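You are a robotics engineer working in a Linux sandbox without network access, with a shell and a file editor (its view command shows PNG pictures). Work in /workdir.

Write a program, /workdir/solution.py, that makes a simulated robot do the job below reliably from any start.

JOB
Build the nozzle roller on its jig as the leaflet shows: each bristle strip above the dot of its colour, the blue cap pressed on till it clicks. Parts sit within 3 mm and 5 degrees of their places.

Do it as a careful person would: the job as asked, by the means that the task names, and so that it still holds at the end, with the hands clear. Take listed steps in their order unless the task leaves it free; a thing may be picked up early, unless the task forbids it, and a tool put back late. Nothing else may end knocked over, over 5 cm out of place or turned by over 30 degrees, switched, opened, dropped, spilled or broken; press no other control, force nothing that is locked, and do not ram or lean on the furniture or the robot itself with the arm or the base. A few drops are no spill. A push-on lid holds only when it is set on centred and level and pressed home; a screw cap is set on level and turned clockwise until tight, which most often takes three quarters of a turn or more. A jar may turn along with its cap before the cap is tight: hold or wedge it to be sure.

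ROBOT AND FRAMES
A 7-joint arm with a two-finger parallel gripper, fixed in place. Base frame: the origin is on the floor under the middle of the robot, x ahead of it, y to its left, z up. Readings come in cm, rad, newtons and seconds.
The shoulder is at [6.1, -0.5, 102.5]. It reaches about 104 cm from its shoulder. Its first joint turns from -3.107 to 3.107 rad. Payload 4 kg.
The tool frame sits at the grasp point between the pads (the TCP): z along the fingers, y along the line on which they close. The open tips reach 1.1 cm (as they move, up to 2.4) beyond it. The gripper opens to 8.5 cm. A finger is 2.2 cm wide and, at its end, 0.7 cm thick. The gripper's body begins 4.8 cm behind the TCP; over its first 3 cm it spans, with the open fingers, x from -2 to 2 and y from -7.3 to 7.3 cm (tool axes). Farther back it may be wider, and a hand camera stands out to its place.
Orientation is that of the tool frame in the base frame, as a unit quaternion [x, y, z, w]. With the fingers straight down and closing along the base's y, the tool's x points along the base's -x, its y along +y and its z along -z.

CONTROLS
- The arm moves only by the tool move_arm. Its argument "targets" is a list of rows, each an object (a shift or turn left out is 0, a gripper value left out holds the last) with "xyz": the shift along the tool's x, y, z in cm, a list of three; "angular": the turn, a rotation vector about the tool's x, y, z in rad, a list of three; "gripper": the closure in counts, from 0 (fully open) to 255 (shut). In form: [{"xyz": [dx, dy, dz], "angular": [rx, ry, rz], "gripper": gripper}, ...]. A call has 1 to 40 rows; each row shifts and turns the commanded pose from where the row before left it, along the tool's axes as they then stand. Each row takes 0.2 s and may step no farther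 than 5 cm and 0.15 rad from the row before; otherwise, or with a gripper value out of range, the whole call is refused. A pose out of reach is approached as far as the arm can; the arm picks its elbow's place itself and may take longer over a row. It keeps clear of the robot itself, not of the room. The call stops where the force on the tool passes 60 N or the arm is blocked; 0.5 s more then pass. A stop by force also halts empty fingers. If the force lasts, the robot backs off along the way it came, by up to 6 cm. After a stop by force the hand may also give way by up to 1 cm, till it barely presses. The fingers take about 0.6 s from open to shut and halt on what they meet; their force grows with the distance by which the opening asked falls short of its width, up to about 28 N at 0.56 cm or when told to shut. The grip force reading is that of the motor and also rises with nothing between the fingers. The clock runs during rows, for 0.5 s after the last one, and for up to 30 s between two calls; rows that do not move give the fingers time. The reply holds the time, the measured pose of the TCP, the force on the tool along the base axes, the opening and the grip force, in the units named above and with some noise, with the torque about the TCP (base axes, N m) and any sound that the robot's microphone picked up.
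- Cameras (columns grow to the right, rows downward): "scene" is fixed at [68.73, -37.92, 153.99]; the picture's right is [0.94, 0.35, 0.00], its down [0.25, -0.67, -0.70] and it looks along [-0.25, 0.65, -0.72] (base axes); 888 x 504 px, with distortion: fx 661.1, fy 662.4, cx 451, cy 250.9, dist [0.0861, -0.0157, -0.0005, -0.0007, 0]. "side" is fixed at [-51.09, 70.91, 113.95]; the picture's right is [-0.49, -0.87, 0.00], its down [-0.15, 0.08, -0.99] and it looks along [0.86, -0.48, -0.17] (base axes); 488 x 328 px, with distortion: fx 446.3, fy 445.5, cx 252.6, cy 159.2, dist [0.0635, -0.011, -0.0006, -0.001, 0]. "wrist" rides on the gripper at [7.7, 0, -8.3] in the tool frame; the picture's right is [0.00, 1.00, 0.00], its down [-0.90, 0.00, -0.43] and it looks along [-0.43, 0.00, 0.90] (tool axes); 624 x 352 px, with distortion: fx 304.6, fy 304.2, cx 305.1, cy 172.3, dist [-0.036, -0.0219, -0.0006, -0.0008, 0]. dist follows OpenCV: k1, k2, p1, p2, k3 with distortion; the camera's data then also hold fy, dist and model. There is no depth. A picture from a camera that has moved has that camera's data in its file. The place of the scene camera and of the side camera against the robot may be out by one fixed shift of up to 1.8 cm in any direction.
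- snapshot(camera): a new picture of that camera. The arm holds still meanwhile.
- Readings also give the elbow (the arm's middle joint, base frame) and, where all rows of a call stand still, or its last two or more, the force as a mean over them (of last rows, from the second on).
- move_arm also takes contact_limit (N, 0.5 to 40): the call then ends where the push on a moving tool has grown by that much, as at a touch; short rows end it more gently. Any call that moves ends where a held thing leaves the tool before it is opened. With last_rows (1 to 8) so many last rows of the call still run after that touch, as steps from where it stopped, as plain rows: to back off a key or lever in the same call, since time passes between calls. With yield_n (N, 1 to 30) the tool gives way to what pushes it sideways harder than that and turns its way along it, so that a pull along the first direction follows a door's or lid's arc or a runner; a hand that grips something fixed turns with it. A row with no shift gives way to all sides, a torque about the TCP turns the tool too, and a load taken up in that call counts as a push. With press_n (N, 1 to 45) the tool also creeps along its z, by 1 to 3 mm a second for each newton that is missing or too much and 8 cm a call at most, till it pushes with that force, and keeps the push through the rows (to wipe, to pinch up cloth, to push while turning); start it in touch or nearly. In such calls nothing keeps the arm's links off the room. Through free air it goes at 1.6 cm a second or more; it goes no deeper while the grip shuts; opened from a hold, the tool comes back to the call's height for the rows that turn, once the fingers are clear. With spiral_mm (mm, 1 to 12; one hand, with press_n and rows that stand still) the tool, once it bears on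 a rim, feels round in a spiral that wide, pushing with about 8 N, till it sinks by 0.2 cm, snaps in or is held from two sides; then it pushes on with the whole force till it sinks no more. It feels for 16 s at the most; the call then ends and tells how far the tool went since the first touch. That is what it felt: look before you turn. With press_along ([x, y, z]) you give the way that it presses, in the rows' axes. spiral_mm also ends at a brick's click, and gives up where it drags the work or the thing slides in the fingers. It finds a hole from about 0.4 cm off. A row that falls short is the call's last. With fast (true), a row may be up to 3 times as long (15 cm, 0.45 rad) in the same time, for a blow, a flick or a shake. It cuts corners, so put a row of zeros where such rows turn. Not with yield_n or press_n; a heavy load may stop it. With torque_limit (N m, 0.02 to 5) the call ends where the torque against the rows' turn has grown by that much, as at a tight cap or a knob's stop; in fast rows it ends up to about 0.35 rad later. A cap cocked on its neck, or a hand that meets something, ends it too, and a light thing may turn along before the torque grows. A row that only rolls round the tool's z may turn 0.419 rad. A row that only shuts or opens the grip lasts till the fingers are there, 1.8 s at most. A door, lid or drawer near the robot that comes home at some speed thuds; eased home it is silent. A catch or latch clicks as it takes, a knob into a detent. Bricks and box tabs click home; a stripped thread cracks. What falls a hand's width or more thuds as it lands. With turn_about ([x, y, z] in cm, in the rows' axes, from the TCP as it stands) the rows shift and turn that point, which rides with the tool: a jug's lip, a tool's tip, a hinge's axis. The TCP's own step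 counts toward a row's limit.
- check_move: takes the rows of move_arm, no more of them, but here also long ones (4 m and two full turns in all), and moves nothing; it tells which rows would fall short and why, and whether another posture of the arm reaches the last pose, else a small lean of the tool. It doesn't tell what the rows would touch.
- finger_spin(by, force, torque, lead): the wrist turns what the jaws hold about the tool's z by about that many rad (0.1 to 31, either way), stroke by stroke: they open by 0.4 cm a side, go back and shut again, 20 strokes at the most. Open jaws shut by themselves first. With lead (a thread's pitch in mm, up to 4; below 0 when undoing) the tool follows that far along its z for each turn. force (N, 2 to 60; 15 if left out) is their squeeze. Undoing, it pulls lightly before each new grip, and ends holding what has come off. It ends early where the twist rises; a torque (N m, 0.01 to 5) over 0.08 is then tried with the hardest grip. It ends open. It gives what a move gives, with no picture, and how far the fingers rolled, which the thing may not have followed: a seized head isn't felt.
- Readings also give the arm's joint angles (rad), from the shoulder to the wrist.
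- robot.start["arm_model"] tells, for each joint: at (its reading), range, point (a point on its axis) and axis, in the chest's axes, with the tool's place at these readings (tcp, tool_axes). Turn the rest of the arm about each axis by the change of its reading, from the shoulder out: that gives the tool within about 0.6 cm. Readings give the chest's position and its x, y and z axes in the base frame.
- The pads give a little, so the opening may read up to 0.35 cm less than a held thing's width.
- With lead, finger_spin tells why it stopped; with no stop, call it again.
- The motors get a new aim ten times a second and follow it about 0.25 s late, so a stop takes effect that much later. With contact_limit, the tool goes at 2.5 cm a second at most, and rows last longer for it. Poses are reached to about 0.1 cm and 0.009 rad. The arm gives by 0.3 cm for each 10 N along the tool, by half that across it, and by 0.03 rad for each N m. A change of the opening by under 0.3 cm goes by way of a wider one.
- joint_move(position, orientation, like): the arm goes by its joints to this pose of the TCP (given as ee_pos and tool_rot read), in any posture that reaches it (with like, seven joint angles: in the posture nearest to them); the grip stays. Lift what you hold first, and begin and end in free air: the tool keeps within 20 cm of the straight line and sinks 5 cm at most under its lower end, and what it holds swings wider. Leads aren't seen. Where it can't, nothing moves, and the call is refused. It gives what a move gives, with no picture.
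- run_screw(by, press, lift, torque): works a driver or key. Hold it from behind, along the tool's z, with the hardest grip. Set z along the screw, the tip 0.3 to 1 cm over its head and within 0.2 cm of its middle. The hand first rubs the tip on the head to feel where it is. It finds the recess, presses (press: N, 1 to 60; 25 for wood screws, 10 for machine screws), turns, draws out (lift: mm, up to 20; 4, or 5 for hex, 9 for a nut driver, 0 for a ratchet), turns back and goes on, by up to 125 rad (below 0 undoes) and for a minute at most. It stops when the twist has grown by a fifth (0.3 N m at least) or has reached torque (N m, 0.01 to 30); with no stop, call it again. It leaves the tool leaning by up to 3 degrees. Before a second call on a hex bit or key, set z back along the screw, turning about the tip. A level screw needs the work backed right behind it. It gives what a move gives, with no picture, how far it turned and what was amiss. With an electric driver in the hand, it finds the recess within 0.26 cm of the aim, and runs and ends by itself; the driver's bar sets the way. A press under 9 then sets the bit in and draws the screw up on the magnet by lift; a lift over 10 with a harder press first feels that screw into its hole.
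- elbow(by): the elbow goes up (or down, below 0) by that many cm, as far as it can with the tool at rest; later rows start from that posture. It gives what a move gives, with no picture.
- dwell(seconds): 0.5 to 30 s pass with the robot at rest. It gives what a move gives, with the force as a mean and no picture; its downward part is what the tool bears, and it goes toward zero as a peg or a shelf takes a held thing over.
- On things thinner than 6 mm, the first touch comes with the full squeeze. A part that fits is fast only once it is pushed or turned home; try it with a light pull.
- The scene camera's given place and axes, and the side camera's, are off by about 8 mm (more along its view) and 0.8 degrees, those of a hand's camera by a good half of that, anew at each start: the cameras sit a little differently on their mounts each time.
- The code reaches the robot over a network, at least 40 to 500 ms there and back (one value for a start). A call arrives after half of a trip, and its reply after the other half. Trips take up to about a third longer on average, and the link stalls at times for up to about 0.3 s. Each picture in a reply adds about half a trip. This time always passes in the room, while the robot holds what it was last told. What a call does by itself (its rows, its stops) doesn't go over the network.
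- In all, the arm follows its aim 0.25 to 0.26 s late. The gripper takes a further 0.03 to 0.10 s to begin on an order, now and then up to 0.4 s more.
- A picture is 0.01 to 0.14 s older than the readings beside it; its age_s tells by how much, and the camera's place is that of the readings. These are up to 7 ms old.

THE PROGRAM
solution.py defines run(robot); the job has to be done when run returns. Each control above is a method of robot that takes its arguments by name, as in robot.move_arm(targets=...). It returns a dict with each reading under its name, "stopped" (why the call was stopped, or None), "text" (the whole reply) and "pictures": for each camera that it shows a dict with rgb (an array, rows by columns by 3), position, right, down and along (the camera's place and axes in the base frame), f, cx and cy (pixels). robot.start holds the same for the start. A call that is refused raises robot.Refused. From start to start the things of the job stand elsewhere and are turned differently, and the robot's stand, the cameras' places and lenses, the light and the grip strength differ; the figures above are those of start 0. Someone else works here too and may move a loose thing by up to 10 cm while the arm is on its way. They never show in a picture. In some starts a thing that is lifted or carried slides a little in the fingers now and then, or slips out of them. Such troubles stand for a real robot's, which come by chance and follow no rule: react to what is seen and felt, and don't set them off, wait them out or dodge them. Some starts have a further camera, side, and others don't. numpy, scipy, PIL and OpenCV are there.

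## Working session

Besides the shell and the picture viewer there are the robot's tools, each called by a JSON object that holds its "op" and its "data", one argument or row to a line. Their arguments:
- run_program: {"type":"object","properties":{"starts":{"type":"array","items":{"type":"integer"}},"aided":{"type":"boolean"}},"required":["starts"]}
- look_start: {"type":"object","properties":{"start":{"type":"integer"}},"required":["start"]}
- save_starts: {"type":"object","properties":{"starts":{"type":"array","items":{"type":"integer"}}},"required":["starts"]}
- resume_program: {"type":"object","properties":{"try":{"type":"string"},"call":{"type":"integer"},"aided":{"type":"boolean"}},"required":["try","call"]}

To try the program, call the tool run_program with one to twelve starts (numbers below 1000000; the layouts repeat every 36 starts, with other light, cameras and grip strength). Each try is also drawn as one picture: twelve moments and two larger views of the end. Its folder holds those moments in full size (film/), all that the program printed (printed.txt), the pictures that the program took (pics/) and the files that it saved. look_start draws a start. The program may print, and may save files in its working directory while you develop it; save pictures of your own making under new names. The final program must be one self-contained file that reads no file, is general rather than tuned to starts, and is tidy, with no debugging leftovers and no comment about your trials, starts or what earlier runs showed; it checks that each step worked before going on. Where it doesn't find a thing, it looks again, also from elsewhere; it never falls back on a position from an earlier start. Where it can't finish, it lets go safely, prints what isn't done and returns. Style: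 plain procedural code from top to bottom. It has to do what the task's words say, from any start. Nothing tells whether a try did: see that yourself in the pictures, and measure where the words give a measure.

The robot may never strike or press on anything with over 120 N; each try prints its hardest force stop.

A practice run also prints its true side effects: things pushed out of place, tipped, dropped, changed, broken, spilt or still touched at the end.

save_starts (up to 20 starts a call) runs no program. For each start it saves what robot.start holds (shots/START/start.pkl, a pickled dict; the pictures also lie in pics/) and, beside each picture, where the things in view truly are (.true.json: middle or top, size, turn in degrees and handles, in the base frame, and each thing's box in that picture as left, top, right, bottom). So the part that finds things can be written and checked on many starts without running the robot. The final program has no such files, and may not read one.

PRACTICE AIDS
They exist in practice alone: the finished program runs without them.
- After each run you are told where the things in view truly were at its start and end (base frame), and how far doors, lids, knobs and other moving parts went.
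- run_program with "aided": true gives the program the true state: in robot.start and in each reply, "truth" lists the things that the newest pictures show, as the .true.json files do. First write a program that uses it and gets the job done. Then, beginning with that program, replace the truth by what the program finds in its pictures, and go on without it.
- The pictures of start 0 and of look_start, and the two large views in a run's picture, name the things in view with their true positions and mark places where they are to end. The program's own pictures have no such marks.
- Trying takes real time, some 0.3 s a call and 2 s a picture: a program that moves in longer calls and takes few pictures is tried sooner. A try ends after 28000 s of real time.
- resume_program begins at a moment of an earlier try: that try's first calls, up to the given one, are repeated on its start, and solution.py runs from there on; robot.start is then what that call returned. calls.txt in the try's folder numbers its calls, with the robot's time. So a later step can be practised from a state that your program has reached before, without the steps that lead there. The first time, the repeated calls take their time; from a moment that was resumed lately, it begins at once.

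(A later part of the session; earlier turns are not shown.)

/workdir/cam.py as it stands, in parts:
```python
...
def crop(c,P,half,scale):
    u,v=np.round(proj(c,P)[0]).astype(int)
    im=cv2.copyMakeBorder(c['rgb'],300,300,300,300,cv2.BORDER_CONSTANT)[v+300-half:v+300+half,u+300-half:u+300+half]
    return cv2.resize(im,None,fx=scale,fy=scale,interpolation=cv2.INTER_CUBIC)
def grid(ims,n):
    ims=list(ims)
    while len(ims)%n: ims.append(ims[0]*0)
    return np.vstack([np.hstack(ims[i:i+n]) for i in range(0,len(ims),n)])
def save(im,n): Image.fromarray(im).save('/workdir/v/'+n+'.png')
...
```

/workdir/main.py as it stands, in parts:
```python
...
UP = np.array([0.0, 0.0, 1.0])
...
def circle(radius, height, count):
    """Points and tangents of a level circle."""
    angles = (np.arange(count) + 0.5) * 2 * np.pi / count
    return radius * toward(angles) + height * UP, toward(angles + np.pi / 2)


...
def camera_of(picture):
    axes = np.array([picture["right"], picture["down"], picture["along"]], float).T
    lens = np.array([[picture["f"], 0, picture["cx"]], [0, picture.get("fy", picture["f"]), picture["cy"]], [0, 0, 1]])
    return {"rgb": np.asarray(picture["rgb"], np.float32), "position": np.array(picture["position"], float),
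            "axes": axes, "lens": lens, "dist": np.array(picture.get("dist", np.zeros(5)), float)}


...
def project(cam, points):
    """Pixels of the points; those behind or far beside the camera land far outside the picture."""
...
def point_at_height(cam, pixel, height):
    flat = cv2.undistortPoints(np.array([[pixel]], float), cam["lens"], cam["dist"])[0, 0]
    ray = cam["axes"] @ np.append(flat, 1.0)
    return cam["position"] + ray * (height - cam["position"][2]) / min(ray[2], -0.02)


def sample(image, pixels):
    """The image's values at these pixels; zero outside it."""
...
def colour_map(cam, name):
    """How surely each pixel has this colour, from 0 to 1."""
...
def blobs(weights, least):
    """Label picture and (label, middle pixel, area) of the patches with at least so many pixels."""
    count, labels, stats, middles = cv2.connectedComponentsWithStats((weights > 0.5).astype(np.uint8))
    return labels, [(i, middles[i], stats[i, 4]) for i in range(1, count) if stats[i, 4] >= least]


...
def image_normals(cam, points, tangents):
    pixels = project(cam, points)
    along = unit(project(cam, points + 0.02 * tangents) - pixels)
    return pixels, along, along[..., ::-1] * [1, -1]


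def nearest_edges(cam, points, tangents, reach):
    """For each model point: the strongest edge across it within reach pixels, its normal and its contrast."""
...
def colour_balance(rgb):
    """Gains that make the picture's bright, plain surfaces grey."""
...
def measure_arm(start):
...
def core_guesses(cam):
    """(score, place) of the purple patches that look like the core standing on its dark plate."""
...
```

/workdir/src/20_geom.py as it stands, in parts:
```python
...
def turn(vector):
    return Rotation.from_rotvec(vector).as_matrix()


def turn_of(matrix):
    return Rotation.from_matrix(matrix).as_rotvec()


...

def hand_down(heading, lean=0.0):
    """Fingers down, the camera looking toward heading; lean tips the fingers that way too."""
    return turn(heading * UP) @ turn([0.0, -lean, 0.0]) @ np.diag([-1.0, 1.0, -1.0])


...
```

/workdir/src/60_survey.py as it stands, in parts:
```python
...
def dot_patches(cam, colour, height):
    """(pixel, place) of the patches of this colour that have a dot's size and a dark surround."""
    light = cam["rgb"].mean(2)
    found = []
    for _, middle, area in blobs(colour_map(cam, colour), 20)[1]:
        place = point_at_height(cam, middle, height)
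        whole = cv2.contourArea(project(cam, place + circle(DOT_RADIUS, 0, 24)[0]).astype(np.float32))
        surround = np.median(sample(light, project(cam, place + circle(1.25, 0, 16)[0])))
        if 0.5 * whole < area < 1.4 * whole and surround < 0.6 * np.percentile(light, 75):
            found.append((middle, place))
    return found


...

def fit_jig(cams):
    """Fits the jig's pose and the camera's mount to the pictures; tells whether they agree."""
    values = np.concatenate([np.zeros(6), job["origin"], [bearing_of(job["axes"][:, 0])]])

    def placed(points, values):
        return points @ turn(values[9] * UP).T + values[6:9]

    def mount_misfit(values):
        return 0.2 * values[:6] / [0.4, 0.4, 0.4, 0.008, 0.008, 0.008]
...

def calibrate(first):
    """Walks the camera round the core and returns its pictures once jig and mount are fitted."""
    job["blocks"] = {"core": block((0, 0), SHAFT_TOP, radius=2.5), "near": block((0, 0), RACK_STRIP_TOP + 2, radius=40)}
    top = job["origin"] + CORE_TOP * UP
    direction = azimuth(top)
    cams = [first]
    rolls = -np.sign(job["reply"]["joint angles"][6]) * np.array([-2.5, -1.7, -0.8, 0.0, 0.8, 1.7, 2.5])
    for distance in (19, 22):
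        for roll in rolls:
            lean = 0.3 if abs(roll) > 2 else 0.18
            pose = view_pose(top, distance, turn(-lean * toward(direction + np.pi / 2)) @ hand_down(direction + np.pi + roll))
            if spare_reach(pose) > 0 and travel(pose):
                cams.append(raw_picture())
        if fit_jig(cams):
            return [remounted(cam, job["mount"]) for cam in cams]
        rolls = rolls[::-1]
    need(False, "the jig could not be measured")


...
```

```bash
cd /workdir; for s in 0 3 9 21; do echo == $s; cat runs/010_start$s/notes.txt; done
```

```text
== 0
[18 35s] jig 771 0.191 [-0.21  -0.093  0.087  0.001  0.003  0.003 59.365 22.663 72.014  0.781]
[18 35s] strip yellow 0.957 [-12.013  13.53    0.   ]
[18 35s] strip yellow 0.947 [ 2.914 13.672  0.   ]
[18 35s] strip green 0.976 [-7.036 13.688  0.   ]
[18 35s] strip green 0.976 [-2.003 13.731  0.   ]
[18 35s] leaflet [14.226  0.35  -0.   ] [14.239  0.353 -0.   ] [14.237  0.372 -0.   ] [14.27   0.341 -0.   ] [14.292  0.332 -0.   ] [14.256  0.361 -0.   ]
[22 46s] tray [-17.   23.5] [ 5. 34.]
== 3
[32 66s] jig 745 0.207 [ 0.483 -0.347 -0.159 -0.004 -0.002 -0.001 66.472 29.642 71.862  0.784]
[32 66s] strip yellow 0.966 [ 2.933 13.696  0.   ]
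[32 66s] strip yellow 0.965 [-12.03   13.665   0.   ]
[32 66s] strip green 0.976 [-7.027 13.708  0.   ]
[32 66s] strip green 0.955 [-2.032 13.697  0.   ]
[32 66s] leaflet [11.656  0.85  -0.   ] [11.641  0.878 -0.   ] [11.688  0.862 -0.   ] [11.665  0.869 -0.   ] [11.639  0.887 -0.   ] [11.679  0.899 -0.   ]
[36 76s] tray [-19.5  23. ] [ 5. 34.]
== 9
[18 29s] jig 765 0.182 [ 0.279 -0.462 -0.574 -0.003  0.014 -0.002 61.556 -6.341 72.058 -0.789]
[18 29s] strip yellow 0.904 [-12.05   13.579   0.   ]
[18 29s] strip yellow 0.895 [ 2.911 13.637  0.   ]
[18 29s] strip green 0.957 [-7.025 13.702  0.   ]
[18 29s] strip green 0.928 [-2.07  13.686  0.   ]
[18 29s] leaflet [14.216  0.364 -0.   ] [14.248  0.343 -0.   ] [14.239  0.352 -0.   ] [14.258  0.33  -0.   ] [14.289  0.33  -0.   ] [14.222  0.358 -0.   ]
[22 38s] tray [-19.5  23. ] [ 5. 34.]
== 21
[18 38s] jig 767 0.2 [-0.235  0.344  1.039 -0.007 -0.003  0.002 52.399 29.719 71.964  0.781]
[18 38s] strip yellow 0.977 [-11.976  13.449   0.   ]
[18 38s] strip yellow 0.973 [ 2.961 13.685  0.   ]
[18 38s] strip yellow 0.748 [  1.111 -25.838   0.   ]
[18 38s] strip yellow 0.594 [  1.805 -27.835   0.   ]
[18 38s] strip green 0.974 [-7.05  13.718  0.   ]
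[18 38s] strip green 0.971 [-2.042 13.704  0.   ]
[18 38s] leaflet [10.978  2.935 -0.   ] [10.998  3.099 -0.   ] [10.982  2.986 -0.   ] [10.957  3.01  -0.   ] [10.944  3.031 -0.   ] [10.931  3.042 -0.   ]
[22 50s] tray [-19.5  23. ] [ 5. 34.]
```

```bash
cd /workdir; cut -c1-170 runs/010_start3/calls.txt; ls runs/010_start3 runs/010_start3/pics; cat shots/3/pics/*scene*.true.json | head -c 1500
```

```text
1 2.5 s joint_move
2 3.6 s move_arm
3 6.9 s move_arm
4 7.1 s snapshot
5 16.0 s move_arm
6 17.2 s move_arm
7 17.5 s snapshot
8 20.9 s joint_move
9 22.0 s move_arm
10 25.5 s move_arm
11 25.6 s snapshot
12 34.5 s move_arm
13 35.7 s move_arm
14 35.9 s snapshot
15 39.4 s joint_move
16 40.5 s move_arm
17 44.0 s move_arm
18 44.2 s snapshot
19 46.8 s move_arm
20 47.0 s snapshot
21 50.0 s move_arm
22 50.1 s snapshot
23 53.3 s move_arm
24 53.5 s snapshot
25 56.5 s move_arm
26 56.6 s snapshot
27 59.7 s move_arm
28 59.8 s snapshot
29 63.0 s move_arm
30 63.2 s snapshot
31 66.2 s move_arm
32 66.3 s snapshot
33 71.4 s move_arm
34 71.5 s snapshot
35 75.5 s move_arm
36 75.7 s snapshot
runs/010_start3:
calls.txt
film
film.png
log.pkl
notes.txt
pics
printed.txt
solution.py

runs/010_start3/pics:
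000_scene.json
000_scene.png
000_side.json
000_side.png
000_wrist.json
000_wrist.png
005_wrist.json
005_wrist.png
009_wrist.json
009_wrist.png
014_wrist.json
014_wrist.png
018_wrist.json
018_wrist.png
023_wrist.json
023_wrist.png
026_wrist.json
026_wrist.png
028_wrist.json
028_wrist.png
031_wrist.json
031_wrist.png
033_wrist.json
033_wrist.png
036_wrist.json
036_wrist.png
038_wrist.json
038_wrist.png
041_wrist.json
041_wrist.png
044_wrist.json
044_wrist.png
046_wrist.json
046_wrist.png
{"time_s": 0.0, "things": [{"name": "yellow bristle strip", "centre": [48.4, 30.8, 78.5], "size": [2.3, 0.9, 11.9], "yaw": -45.0, "tilt": 0, "foot_top_z": [72.6, 84.5], "box": [398, 230, 408, 278]}, {"name": "green bristle strip", "centre": [55.5, 37.8, 78.5], "size": [2.3, 0.9, 11.9], "yaw": -45.0, "tilt": 0, "foot_top_z": [72.6, 84.5], "box": [453, 212, 464, 260]}, {"name": "yellow bristle strip", "centre": [59.0, 41.4, 78.5], "size": [2.3, 0.9, 11.9], "yaw": -45.0, "tilt": 0, "foot_top_z": [72.6, 84.5], "box": [479, 203, 491, 250]}, {"name": "green bristle strip", "centre": [52.0, 34.3, 78.5], "size": [2.3, 0.9, 11.9], "yaw": -45.0, "tilt": 0, "foot_top_z": [72.6, 84.5], "box": [426, 222, 436, 268]}, {"name": "red thread guard", "centre": [68.7, 18.3, 72.4], "size": [4.2, 4.0, 0.9], "yaw": 108.0, "tilt": 0, "foot_top_z": [72.0, 72.9], "box": [485, 366, 513, 395]}, {"name": "white toothed pulley", "centre": [65.3, 9.3, 72.6], "size": [2.9, 2.8, 1.2], "yaw": 114.0, "tilt": 0, "foot_top_z": [72.0, 73.2], "box": [449, 415, 469, 437]}, {"name": "sealed bearing", "centre": [55.2, 22.3, 72.4], "size": [2.2, 2.1, 0.8], "yaw": 24.0, "tilt": 0, "foot_top_z": [72.0, 72.8], "box": [418, 327, 431, 341]}, {"name": "blue bearing cap", "centre": [56.5, 28.9, 72.9], "size": [3.1, 3.1, 1.8], "yaw": 13.0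, "tilt": 0, "foot_top_z": [72.0, 73.8], "box": [438, 293, 456, 314]}, {"name": "red belt", "centre": [26.1, 49.4, 74.1], "size": [0.9, 8.8, 3.1], "yaw": -45.0, "tilt": 2, "foot_top_z": [72.3
```

View /workdir/runs/010_start3/film.png

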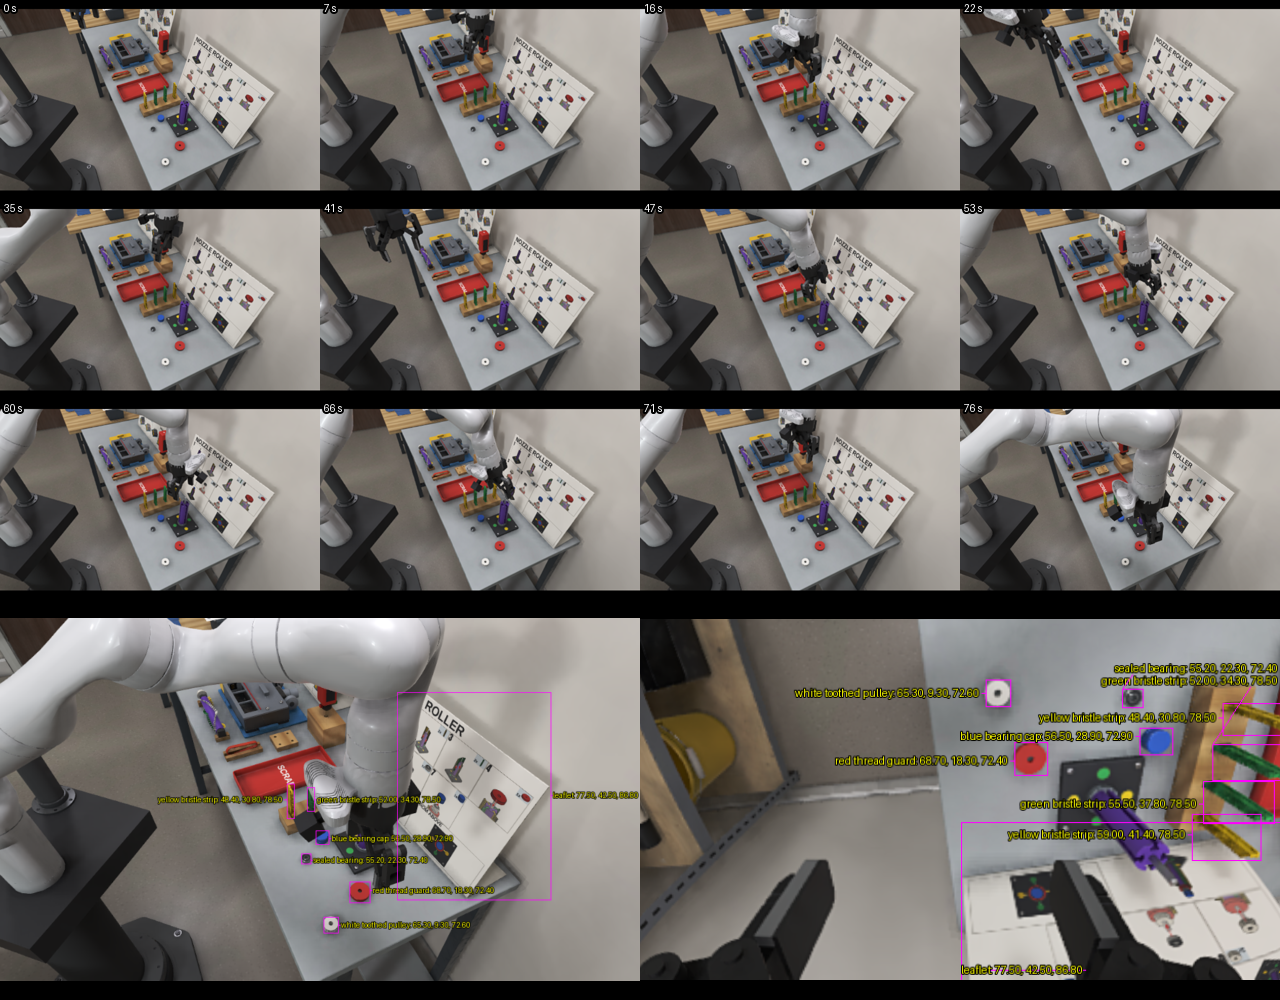

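```bash
cd /workdir; cat > u1.py <<'E'
import pickle,numpy as np,main as M
log,job=pickle.load(open('runs/010_start3/log.pkl','rb'))
st=log[0][3]; M.measure_arm(st)
for n,shot in st['pictures'].items():
    cam=M.camera_of(shot); cam=dict(cam,rgb=cam['rgb']*M.colour_balance(cam['rgb']))
    print(n,[(round(s,2),p.round(1)) for s,p in M.core_guesses(cam)])
for n,name,k,r in log:
    if name in('joint_move','move_arm'): print(n,name,r['ee_pos'],np.round(r['joint angles'],2),r['stopped'])
import cam as C
ims=[r['pictures']['wrist']['rgb'] for n,name,k,r in log if name=='snapshot']
C.save(C.grid([i[::2,::2] for i in ims],4),'a')
E
python3 u1.py
```

```text
scene [(np.float64(0.75), array([63.8, 31.4, 72. ]))]
wrist [(np.float64(0.64), array([67.2, 29.2, 72. ]))]
side [(np.float64(0.74), array([66.8, 31.6, 72. ]))]
1 joint_move [35.93, 16.21, 113.5] [0.66 0.   0.05 1.58 0.13 1.48 2.08] None
2 move_arm [35.93, 16.21, 113.5] [0.66 0.   0.05 1.58 0.13 1.48 2.08] None
3 move_arm [53.07, 32.51, 106.5] [ 0.54  0.7  -0.12  0.79  0.05  1.69  2.41] None
5 move_arm [58.61, 21.49, 106.81] [ 0.74  0.76  0.94  0.84 -0.57  1.77 -2.12] None
6 move_arm [58.6, 21.51, 106.81] [ 0.74  0.76  0.94  0.84 -0.57  1.77 -2.12] None
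8 joint_move [36.19, 15.69, 113.49] [ 0.45  0.    0.09  1.58 -0.13  1.48 -2.07] None
9 move_arm [36.18, 15.69, 113.46] [ 0.45  0.    0.09  1.58 -0.13  1.49 -2.07] None
10 move_arm [61.65, 21.94, 106.8] [ 0.42  0.79  0.11  0.61 -0.05  1.78 -2.41] None
12 move_arm [55.85, 32.87, 106.51] [ 0.36  0.87 -0.81  0.61  0.57  1.82  2.22] None
13 move_arm [55.85, 32.86, 106.55] [ 0.36  0.87 -0.81  0.61  0.57  1.83  2.22] None
15 joint_move [36.71, 14.54, 113.5] [ 0.48  0.   -0.07  1.58  0.13  1.48  2.08] None
16 move_arm [36.73, 14.57, 113.49] [ 0.49  0.   -0.07  1.58  0.13  1.48  2.08] None
17 move_arm [56.37, 30.78, 106.68] [ 0.52  0.76 -0.06  0.66  0.01  1.75  2.43] None
19 move_arm [63.45, 28.26, 94.52] [ 0.44  0.66 -0.03  1.29  0.03  0.9   2.48] None
21 move_arm [65.02, 29.0, 94.84] [ 0.53  0.78  0.17  1.03 -0.13  1.16  1.77] None
23 move_arm [65.21, 28.99, 95.02] [ 0.61  0.79  0.37  1.01 -0.29  1.2   0.96] None
25 move_arm [65.56, 28.71, 94.92] [ 0.66  0.82  0.51  1.01 -0.42  1.22  0.23] None
27 move_arm [65.55, 28.37, 94.93] [ 0.73  0.84  0.68  1.03 -0.54  1.25 -0.5 ] None
29 move_arm [65.2, 28.13, 94.95] [ 0.8   0.87  0.86  1.05 -0.69  1.29 -1.31] None
31 move_arm [64.01, 27.73, 94.59] [ 0.94  0.83  1.02  1.3  -0.85  1.12 -1.95] None
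33 move_arm [53.86, 33.63, 104.37] [ 0.91  0.92  1.    0.62 -0.65  1.92 -2.32] None
35 move_arm [70.69, 6.44, 102.88] [ 0.29  0.98  0.97  0.49 -0.81  1.83 -2.33] None
```

View /workdir/v/a.png

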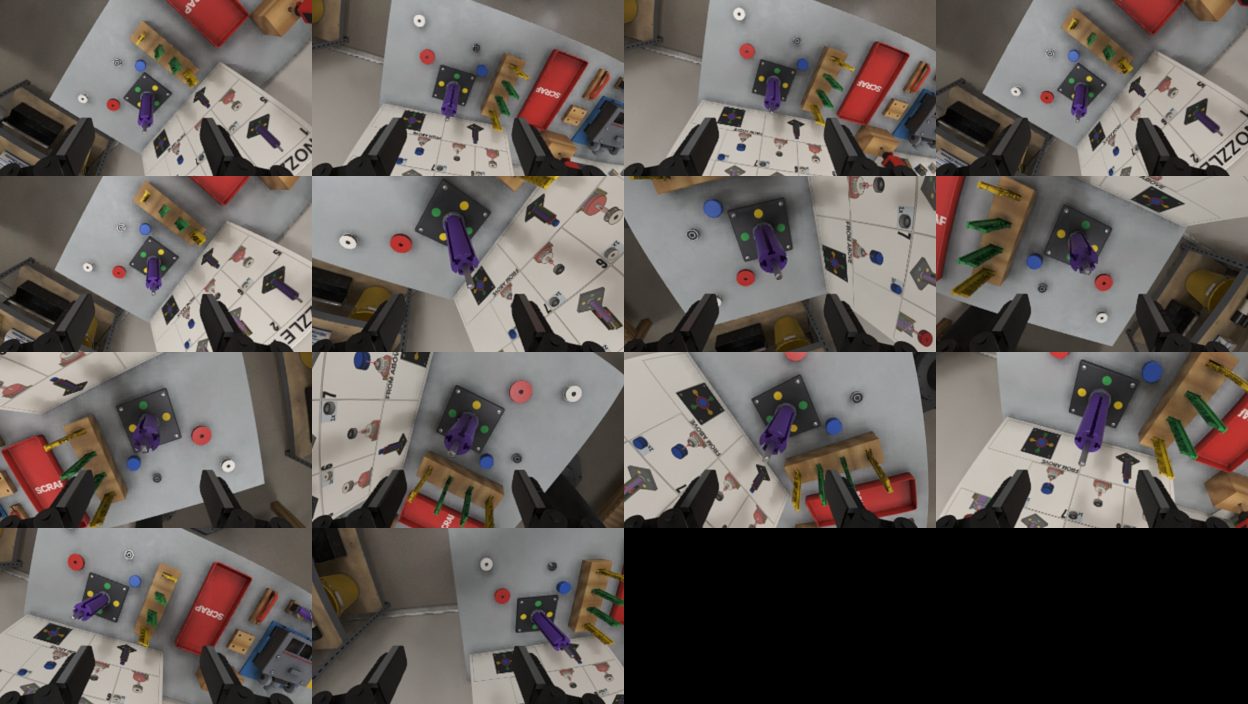

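```bash
cd /workdir; cat > u2.py <<'E'
import pickle,numpy as np,main as M,cv2
log,job=pickle.load(open('runs/010_start3/log.pkl','rb'))
print(job['balance'])
import cam as C
ims=[]
for n,name,k,r in log:
    if name=='snapshot' and n<19:
        cam=M.camera_of(r['pictures']['wrist']); cam['rgb']=cam['rgb']*job['balance']
        light=cam['rgb'].mean(2)
        for colour in('yellow','green'):
            for _,m,a in M.blobs(M.colour_map(cam,colour),8)[1]:
                p=M.point_at_height(cam,m,73.2)
                if np.linalg.norm(p-job['origin'])<6:
                    whole=cv2.contourArea(M.project(cam,p+M.circle(M.DOT_RADIUS,0,24)[0]).astype(np.float32))
                    hsv=cv2.cvtColor(cam['rgb'],cv2.COLOR_RGB2HSV)[int(m[1]+.5),int(m[0]+.5)]
                    print(n,colour,a,round(whole),p.round(1),hsv.round(2))
        ims.append(C.crop(r['pictures']['wrist'],job['origin']+[0,0,1.2],50,3))
C.save(C.grid(ims,5),'a')
E
python3 u2.py
```

```text
[0.96684116 0.9977012  1.0394266 ]
4 yellow 66 83 [63.9 31.8 73.2] [ 51.62   0.78 204.97]
4 yellow 19 72 [69.  26.2 73.2] [ 51.2    0.71 205.94]
4 green 120 82 [63.9 26.6 73.2] [136.77   0.62 156.64]
4 green 101 73 [69.1 31.8 73.2] [134.01   0.59 107.75]
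7 yellow 78 84 [69.5 26.9 73.2] [ 50.73   0.8  192.4 ]
7 yellow 84 80 [64.3 32.1 73.2] [ 49.27   0.82 177.9 ]
7 green 130 90 [64.2 26.9 73.2] [134.9    0.63 120.72]
11 yellow 89 88 [69.5 26.9 73.2] [ 48.92   0.82 174.03]
11 yellow 90 83 [64.3 32.1 73.2] [ 49.02   0.82 158.56]
11 green 134 94 [64.3 27.  73.2] [135.44   0.63 107.75]
14 yellow 71 89 [64.  31.8 73.2] [ 52.02   0.77 201.1 ]
14 green 121 88 [63.9 26.6 73.2] [136.78   0.62 151.65]
14 green 111 78 [69.1 31.8 73.2] [134.1    0.6  111.74]
18 yellow 69 91 [63.9 31.8 73.2] [ 51.35   0.77 216.57]
18 yellow 23 78 [69.  26.2 73.2] [ 51.71   0.71 223.34]
18 green 124 89 [63.9 26.6 73.2] [136.88   0.62 164.62]
18 green 107 79 [69.1 31.9 73.2] [135.9    0.61 133.69]
```

View /workdir/v/a.png

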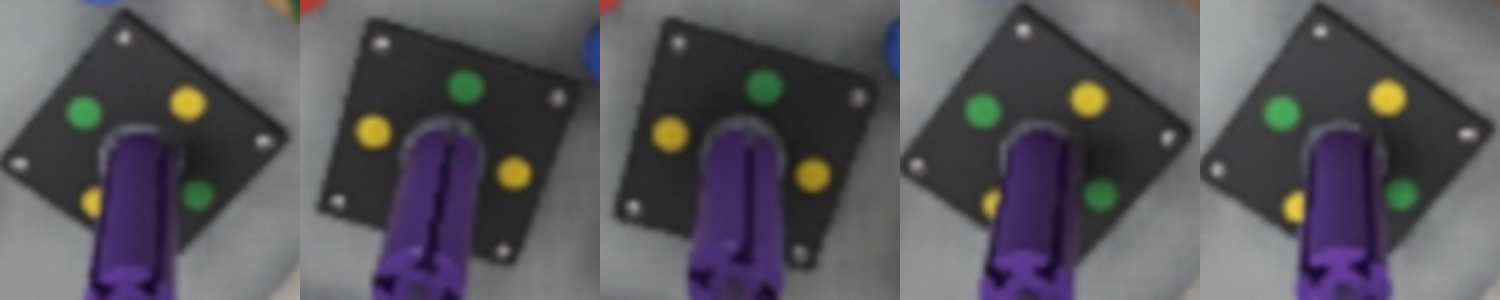

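```bash
cd /workdir; sed -i 's/if 0.5 \* whole < area < 1.4 \* whole and surround/if 0.5 * whole < area < 2.1 * whole and surround/' src/60_survey.py; cat > u3.py <<'E'
import pickle,numpy as np,main as M,cv2, cam as C
log=pickle.load(open('runs/008_start0/log.pkl','rb'))
ims=[]
for name,r in log:
    if r.get('pictures'):
        print(name,r.get('pose') is not None, list(r['pictures']))
        ims.append(r['pictures']['wrist']['rgb'])
C.save(C.grid(ims[-6:],2),'a')
E
python3 u3.py; cat e5.py | tail -50
```

```text
h150 True ['side']
def run(robot):
    a=A(robot)
    u=np.array([.70711,.70711,0]); v=np.array([-.70711,.70711,0]); z=np.array([0,0,1.])
    def fine(p,R,n=6,tol=0.04):
        for i in range(n):
            p0,R0=pose(a.last)
            if np.linalg.norm((p-p0)[:2])<tol and abs(p[2]-p0[2])<0.1: break
            a.last=robot.move_arm(targets=rows(p0,R0,p,R)+[{}])
        print('fine',i,np.round(pose(a.last)[0]-p,2))
    def grip(g):
        a.last=robot.move_arm(targets=[{'gripper':g},{}]); print('grip',a.last['grip_width'],a.last['grasp_force'],a.last['ft_force'])
    def snap(n,cam='wrist'):
        a.last=robot.move_arm(targets=[{}]); a.snap(n,cam); a.log[-1][1]['pose']=pose(a.last)
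    a.last=robot.joint_move(position=[5,48,103],orientation=list(Rot.from_matrix(down(150)).as_quat()),like=[1.5,0.6,0,1.3,0,1.2,-1.9])
    snap('h150','side'); grip(255); snap('h150c','side')
    a.go([5,48,103],down(247)); snap('h240c','side'); grip(0); snap('h240','side')
    a.go([30,30,103],down(290))
    R=down(315); G=46*u-13.65*v
    a.go(G+z*92,R); grip(180); fine(G+z*88,R); snap('pre')
    a.go(G+z*83.9,R,step=1,contact_limit=4); fine(G+z*83.9,R)
    grip(255); snap('held')
    a.go(G+z*90,R,step=1); snap('lifted')
    a.go(G+z*99,R); snap('high')
    T=58*u-26*v-(1.0+2.3)*v
    a.go(T+z*99,R); fine(T+z*(86.3+11.3),R); snap('above'); snap('above_s','scene')
    a.go(T+z*(85+11.3),R,step=0.2,contact_limit=3); print(a.last['text'])
    snap('in')
    if not a.last['stopped']:
        a.go(T+z*(73+11.3),R,step=0.5,contact_limit=6); print(a.last['text']); snap('seated'); snap('seated_s','scene')
    grip(180); a.go(pose(a.last)[0]+z*10,R); snap('after')
    pickle.dump(a.log,open('log.pkl','wb'))Traceback (most recent call last):
  File "/workdir/u3.py", line 7, in <module>
    ims.append(r['pictures']['wrist']['rgb'])
               ~~~~~~~~~~~~~^^^^^^^^^
KeyError: 'wrist'
```

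View /workdir/v/a.png

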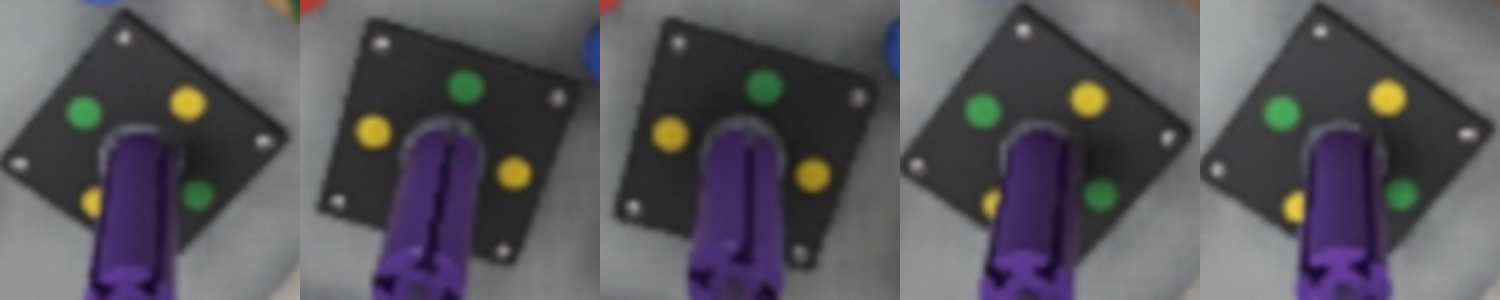

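```bash
cd /workdir; cat > u3.py <<'E'
import pickle,numpy as np,main as M,cv2, cam as C
log=pickle.load(open('runs/008_start0/log.pkl','rb'))
ims=[]
for name,r in log:
    if 'wrist' in r.get('pictures',{}) and name in('pre','held','high','above','seated','after'):
        print(name)
        ims.append(cv2.resize(r['pictures']['wrist']['rgb'][:,180:430],None,fx=1.8,fy=1.8,interpolation=cv2.INTER_CUBIC))
C.save(C.grid(ims[-6:],3),'a')
E
python3 u3.py
```

```text
pre
held
high
above
seated
after
```

View /workdir/v/a.png

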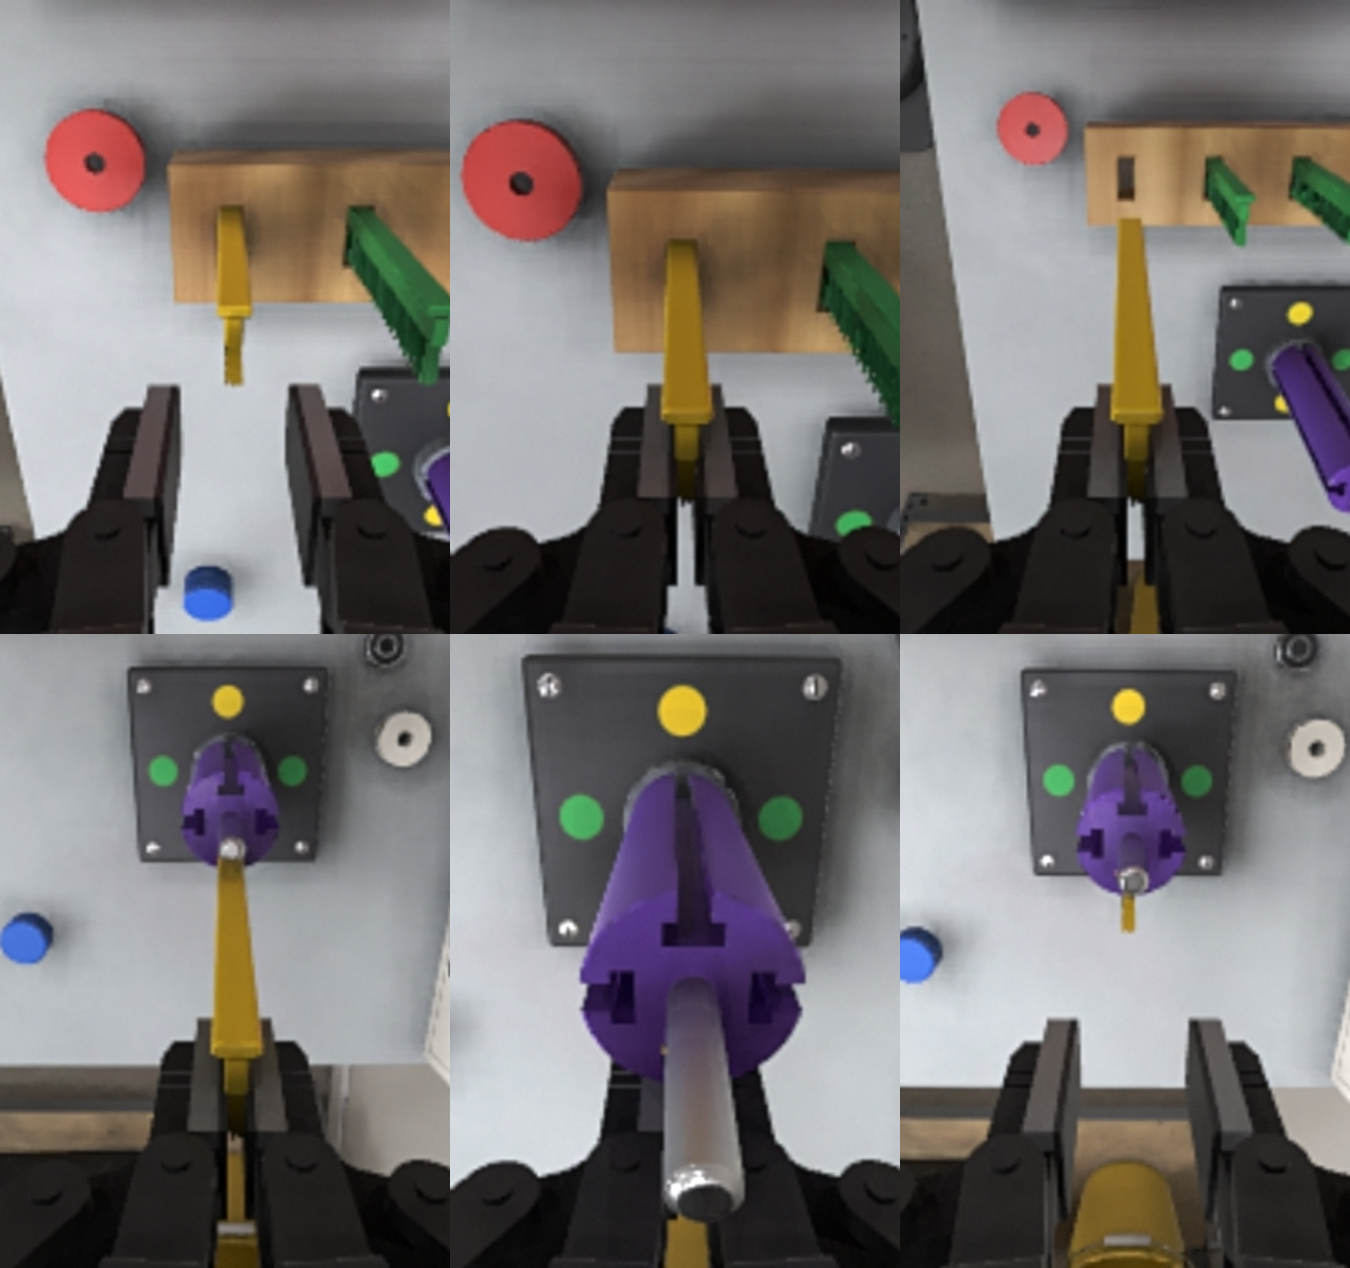

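```bash
cd /workdir; cat > u3.py <<'E'
import pickle,numpy as np,main as M,cv2, cam as C
log=pickle.load(open('runs/009_start0/log.pkl','rb'))
ims={}
for name,r in log:
    if 'wrist' in r.get('pictures',{}):
        ims[name]=r['pictures']['wrist']['rgb'][110:310,205:405]
print(list(ims))
parts=[n[:-4] for n in ims if n.endswith('_pre')]
C.save(C.grid([cv2.resize(ims.get(p+s,ims[p+'_pre']*0),None,fx=1.4,fy=1.4,interpolation=cv2.INTER_CUBIC) for p in parts for s in('_pre','_held','_above','_on','_done')],5),'a')
E
python3 u3.py; cat e6.py | tail -42
```

```text
['guard_pre', 'guard_held', 'guard_above', 'guard_on', 'guard_done', 'pulley_pre', 'pulley_held', 'pulley_above', 'pulley_on', 'pulley_done', 'sealed_pre', 'sealed_held', 'sealed_above', 'sealed_on', 'sealed_done', 'cap_pre', 'cap_held', 'cap_above', 'cap_on', 'cap_done', 'end']
def run(robot):
    a=A(robot); z=np.array([0,0,1.]); J=np.array([59.397,22.627,0])
    def go(p,R,step=4,**k):
        p0,R0=pose(a.last); a.last=robot.move_arm(targets=rows(p0,R0,np.array(p,float),R,step),**k)
    def fine(p,R,n=6,tol=0.04):
        for i in range(n):
            p0,R0=pose(a.last)
            if np.linalg.norm((p-p0)[:2])<tol and abs(p[2]-p0[2])<0.1: break
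            a.last=robot.move_arm(targets=rows(p0,R0,p,R)+[{}])
    def say(t): r=a.last; print(t,r['ee_pos'],r['ft_force'],r['grip_width'],(r['stopped'] or '')[:30],r.get('sound',''),[k for k in r if k not in robot.start])
    def grip(g): a.last=robot.move_arm(targets=[{'gripper':g},{}])
    def snap(n,cam='wrist'):
        a.last=robot.move_arm(targets=[{}]); r=a.snap(n,cam); r['pose']=pose(a.last); return r
    go([45,10,100],down(45))
    for name,d,h,yaw in [('guard',4.2,.9,135),('pulley',2.9,1.2,45),('sealed',2.2,.8,100),('cap',3.1,1.8,135)]:
        R=down(yaw)
        P={'guard':[35.7,21.4],'pulley':[65.2,30.9],'sealed':[60.8,33.3],'cap':[57.5,5.7]}[name]; P=np.r_[P,0]
        if name=='pulley': R=down(315)
        if name=='sealed': R=down(320)
        go(pose(a.last)[0]*[1,1,0]+z*97,down(180)); go(P+z*96,R); grip(int(255-(d+1.6)*30))
        for k in range(2):
            go(P+z*79,R); r=snap(name+'_pre')
            t=[t for t in r['truth'] if name in t['name']][0]; Q=np.r_[t['centre'][:2],0]
            if np.linalg.norm(Q-P)<0.3: break
            go(P+z*96,R); P=Q; go(P+z*96,R)
        fine(P+z*76,R); go(P+z*74.0,R,step=0.3,contact_limit=4); say('table'); p=pose(a.last)[0]
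        fine(P+z*max(74.45,p[2]+0.3),R); grip(255); say('grip'); zg=pose(a.last)[0][2]-72
        go(P+z*80,R); snap(name+'_held'); go(P+z*96,R); R=down(135); go(P*0.5+J*0.5+z*96,down(225)); go(J+z*96,R); fine(J+z*(90.3+zg),R); snap(name+'_above')
        go(J+z*(85+zg),R,step=0.2,contact_limit=4); say('down'); print('bottom z',pose(a.last)[0][2]-zg); snap(name+'_on')
        grip(int(255-(d+1.2)*30)); go(J+z*96,R); r=snap(name+'_done'); print([t for t in r['truth'] if name in t['name']])
    grip(255); fine(J+z*94.5,R); go(J+z*91,R,step=0.2,contact_limit=4); say('touch')
    for f in (10,15,20,25,30,40):
        a.last=robot.move_arm(targets=[{}]*8,press_n=f); say('press%d'%f)
        if 'click' in a.last['text']: print(a.last['text']); break
    go(J+z*97,R); grip(0); r=snap('end'); print([t for t in r['truth'] if 'cap' in t['name']])
    pickle.dump(a.log,open('log.pkl','wb'))
```

View /workdir/v/a.png

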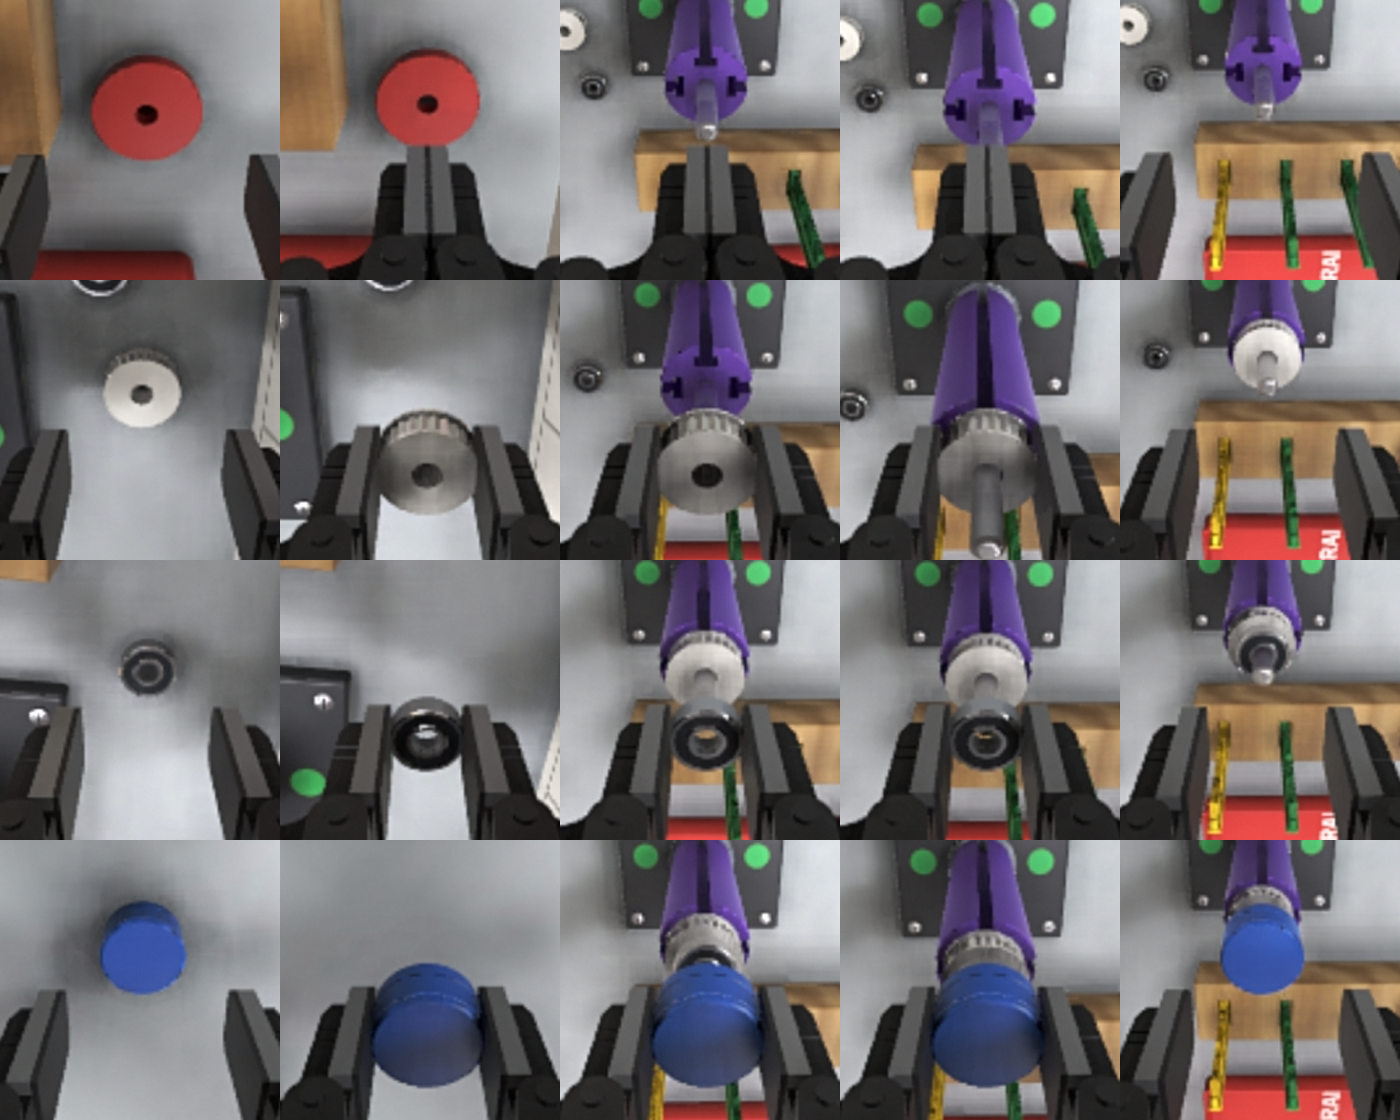

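```bash
cd /workdir; cat > src/35_fit.py <<'E'


def best_overlay(cam, image, outline, pose, changes, clear):
    """The pose, out of these changes to it, at which the outline lies best on the image's edges."""
    points, tangents = outline
    normals = image_normals(cam, placed(points, pose), tangents @ pose[1].T)[2]
    pixels = project(cam, placed(np.einsum("cij,nj->cni", turn(changes[:, 3:]), points) + changes[:, None, :3], pose))
    smooth = cv2.GaussianBlur(image, (0, 0), 1.0)
    step = (sample(smooth, pixels + 1.3 * normals) - sample(smooth, pixels - 1.3 * normals)).reshape(*pixels.shape[:2], -1)
    score = np.mean(np.tanh(np.linalg.norm(step, axis=2) / 45) * sample(clear, pixels), 1)
    return moved(pose, changes[np.argmax(score)])


def fit_outline(cam, outline, start, expected, spread, clear):
    """Pulls the outline from the start pose onto the picture's edges, held by what is expected within its spread.

    Returns the pose and the share of the outline that lies on edges.
    """
    points, tangents = outline
    change = np.concatenate([expected[1].T @ (start[0] - expected[0]), turn_of(expected[1].T @ start[1])])
    for reach in (3.5, 2.0, 1.5):
        pose = moved(expected, change)
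        edges, normals, contrast = nearest_edges(cam, placed(points, pose), tangents @ pose[1].T, reach)
        good = (contrast > 9) & (sample(clear, edges) > 0.9)

        def misfit(change):
            across = np.sum((project(cam, placed(points, moved(expected, change))) - edges) * normals, 1)[good]
            return np.concatenate([0.5 * np.sign(across) * np.sqrt(np.log1p((across / 0.5) ** 2)), 0.6 * change / spread])

        fit = least_squares(misfit, change, x_scale=spread)
        change = fit.x
    return moved(expected, change), np.sum(np.abs(fit.fun[:-6]) < 0.55) / len(points)
E
python3 - <<'E'
import re
p='/workdir/src/20_geom.py'; s=open(p).read()
s=s.replace('''def hand_down(''','''def placed(points, pose):
    return points @ pose[1].T + pose[0]


def moved(pose, change):
    """The pose shifted and turned in its own axes."""
    return pose[0] + pose[1] @ change[:3], pose[1] @ turn(change[3:])


def raised(pose, height):
    return pose[0] + height * UP, pose[1]


def chained(outer, inner):
    """The inner pose, given in the outer one's frame, in the frame of the outer one's parent."""
    return placed(inner[0], outer), outer[1] @ inner[1]


def inverse(pose):
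    return -pose[1].T @ pose[0], pose[1].T


def hand_down(''')
open(p,'w').write(s)
p='/workdir/src/60_survey.py'; s=open(p).read()
a=s.index('def fit_jig'); b=s.index('def calibrate')
t=s[a:b].replace('placed(','in_base(')
s=s[:a]+t+s[b:]
open(p,'w').write(s)
E
cat > truth.py <<'E'
import json,glob,numpy as np,pickle
def things(n):
    d={}
    for f in glob.glob(f'/workdir/shots/{n%36}/pics/*.true.json'):
        for t in json.load(open(f))['things']:
            d[(t['name'],tuple(t['centre']))]=t
    return list(d.values())
def layout(n):
    T=things(n); S=[t for t in T if 'bristle' in t['name']]
    Y=[np.array(t['centre']) for t in S if 'yellow' in t['name']]
    ang=np.radians(S[0]['yaw']+90); R=np.array([[np.cos(ang),-np.sin(ang),0],[np.sin(ang),np.cos(ang),0],[0,0,1]])
    if len(S)<4: print('only',len(S),n)
    mid=np.mean([t['centre'] for t in S],0); o=mid-R@[-4.5,13.5,0]; o[2]=72
    parts={k:np.array(t['centre']) for t in T for k,w in(('guard','guard'),('pulley','toothed'),('bearing','sealed'),('cap','bearing cap')) if w in t['name']}
    L=[t for t in T if t['name']=='leaflet']
    return o,R,parts,(L[0] if L else None)
if __name__=='__main__':
    for n in range(36):
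        o,R,p,L=layout(n)
        print(n,o[:2].round(1),round(np.degrees(np.arctan2(R[1,0],R[0,0]))),{k[0]:tuple(((v-o)@R)[:2].round().astype(int).tolist()) for k,v in p.items()},None if L is None else (((L['centre']-o)@R)[:2].round(1),round(L['yaw']+90-np.degrees(np.arctan2(R[1,0],R[0,0])))))
E
python3 truth.py
```

```text
0 [59.4 22.6] 45 {'g': (-18, 16), 'p': (10, 2), 'b': (9, 7), 'c': (-13, -11)} None
1 [62.9 33.2] 45 {'g': (-8, -11), 'p': (8, 19), 'b': (6, 8), 'c': (7, -11)} None
2 [ 58. -26.] 0 {'g': (-11, -15), 'p': (-11, 1), 'b': (-3, 19), 'c': (-16, -2)} None
3 [66.5 29.7] 45 {'g': (-6, -10), 'p': (-15, -14), 'b': (-13, 3), 'c': (-8, 6)} None
4 [62.9 33.2] 45 {'g': (-12, 0), 'p': (8, 4), 'b': (-14, -17), 'c': (-4, -12)} None
5 [62.9 19.1] 45 {'g': (-19, 16), 'p': (5, -11), 'b': (-17, -16), 'c': (-8, -12)} None
6 [52.3 29.7] 45 {'g': (-17, -2), 'p': (-18, 14), 'b': (9, -10), 'c': (-13, -9)} None
7 [62.9 33.2] 45 {'g': (-18, -4), 'p': (-18, 7), 'b': (8, 19), 'c': (-7, -4)} None
8 [62.9 19.1] 45 {'g': (7, -16), 'p': (-19, 2), 'b': (-12, 7), 'c': (1, -12)} None
9 [61.5 -6.4] -45 {'g': (-9, -4), 'p': (-16, 4), 'b': (9, -4), 'c': (-4, -13)} None
10 [62.9 33.2] 45 {'g': (-18, 1), 'p': (-19, 19), 'b': (-7, -8), 'c': (-14, -9)} None
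11 [59.4 15.6] 45 {'g': (-16, -4), 'p': (8, 4), 'b': (4, -13), 'c': (10, 19)} None
12 [59.4 29.7] 45 {'g': (-12, -11), 'p': (-12, -1), 'b': (-4, -13), 'c': (-11, 6)} None
13 [59.4 29.7] 45 {'g': (-2, -13), 'p': (-9, 7), 'b': (-20, 1), 'c': (4, -13)} None
14 [62.9 33.2] 45 {'g': (-10, -6), 'p': (-18, 8), 'b': (-18, -20), 'c': (-17, -13)} None
15 [59.4 36.8] 45 {'g': (-14, 2), 'p': (10, -7), 'b': (-18, -15), 'c': (5, -14)} None
16 [66.5 22.6] 45 {'g': (-3, -13), 'p': (-18, -16), 'b': (-20, 15), 'c': (-17, -2)} None
17 [ 22.6 -52.3] -45 {'g': (-13, -10), 'p': (-6, -12), 'b': (-17, 18), 'c': (3, -11)} None
18 [66.5 15.6] 45 {'g': (4, -14), 'p': (7, 2), 'b': (-16, 0), 'c': (-6, -13)} None
19 [62.9 19.1] 45 {'g': (-11, -17), 'p': (-18, 0), 'b': (-18, 14), 'c': (-9, 7)} None
20 [55.9 26.2] 45 {'g': (6, -9), 'p': (8, 9), 'b': (-8, -9), 'c': (-15, 4)} None
21 [52.3 29.7] 45 {'g': (-17, 1), 'p': (-9, -2), 'b': (4, -10), 'c': (-1, -14)} None
22 [62.9 26.2] 45 {'g': (-20, 15), 'p': (-20, -13), 'b': (-15, -12), 'c': (-8, -10)} None
23 [52.3 22.6] 45 {'g': (-5, 19), 'p': (-6, -13), 'b': (-10, 5), 'c': (-15, -15)} None
24 [70.  19.1] 45 {'g': (-13, 0), 'p': (-1, 7), 'b': (8, 10), 'c': (-4, -10)} None
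25 [66.5 22.6] 45 {'g': (-17, -8), 'p': (-10, -3), 'b': (-13, 3), 'c': (-7, -9)} None
26 [55.9 26.2] 45 {'g': (-15, 6), 'p': (-3, -15), 'b': (-9, -7), 'c': (-18, -10)} (array([17.1,  0.2]), 3)
27 [59.4 22.6] 45 {'g': (8, 3), 'p': (-9, -21), 'b': (-11, -3), 'c': (-15, 4)} None
28 [55.9 19.1] 45 {'g': (-11, -17), 'p': (9, 9), 'b': (-2, 9), 'c': (-3, -19)} None
29 [59.4 29.7] 45 {'g': (-16, 2), 'p': (2, -16), 'b': (-5, -9), 'c': (-18, -14)} None
30 [59.4 22.6] 45 {'g': (-16, 2), 'p': (11, 9), 'b': (0, 21), 'c': (10, -2)} None
31 [47.4 29. ] -45 {'g': (-14, -9), 'p': (-3, -10), 'b': (16, -19), 'c': (-19, -15)} None
32 [55.9 33.2] 45 {'g': (-6, -12), 'p': (-20, 6), 'b': (2, -14), 'c': (1, -9)} None
33 [62.9 12. ] 45 {'g': (4, -12), 'p': (9, -18), 'b': (-11, -7), 'c': (8, -5)} None
34 [59.4 36.8] 45 {'g': (-16, -19), 'p': (-1, -17), 'b': (0, -9), 'c': (-19, -3)} None
35 [61.5 -6.4] -45 {'g': (10, -2), 'p': (-17, -4), 'b': (-11, 5), 'c': (4, -10)} None
```

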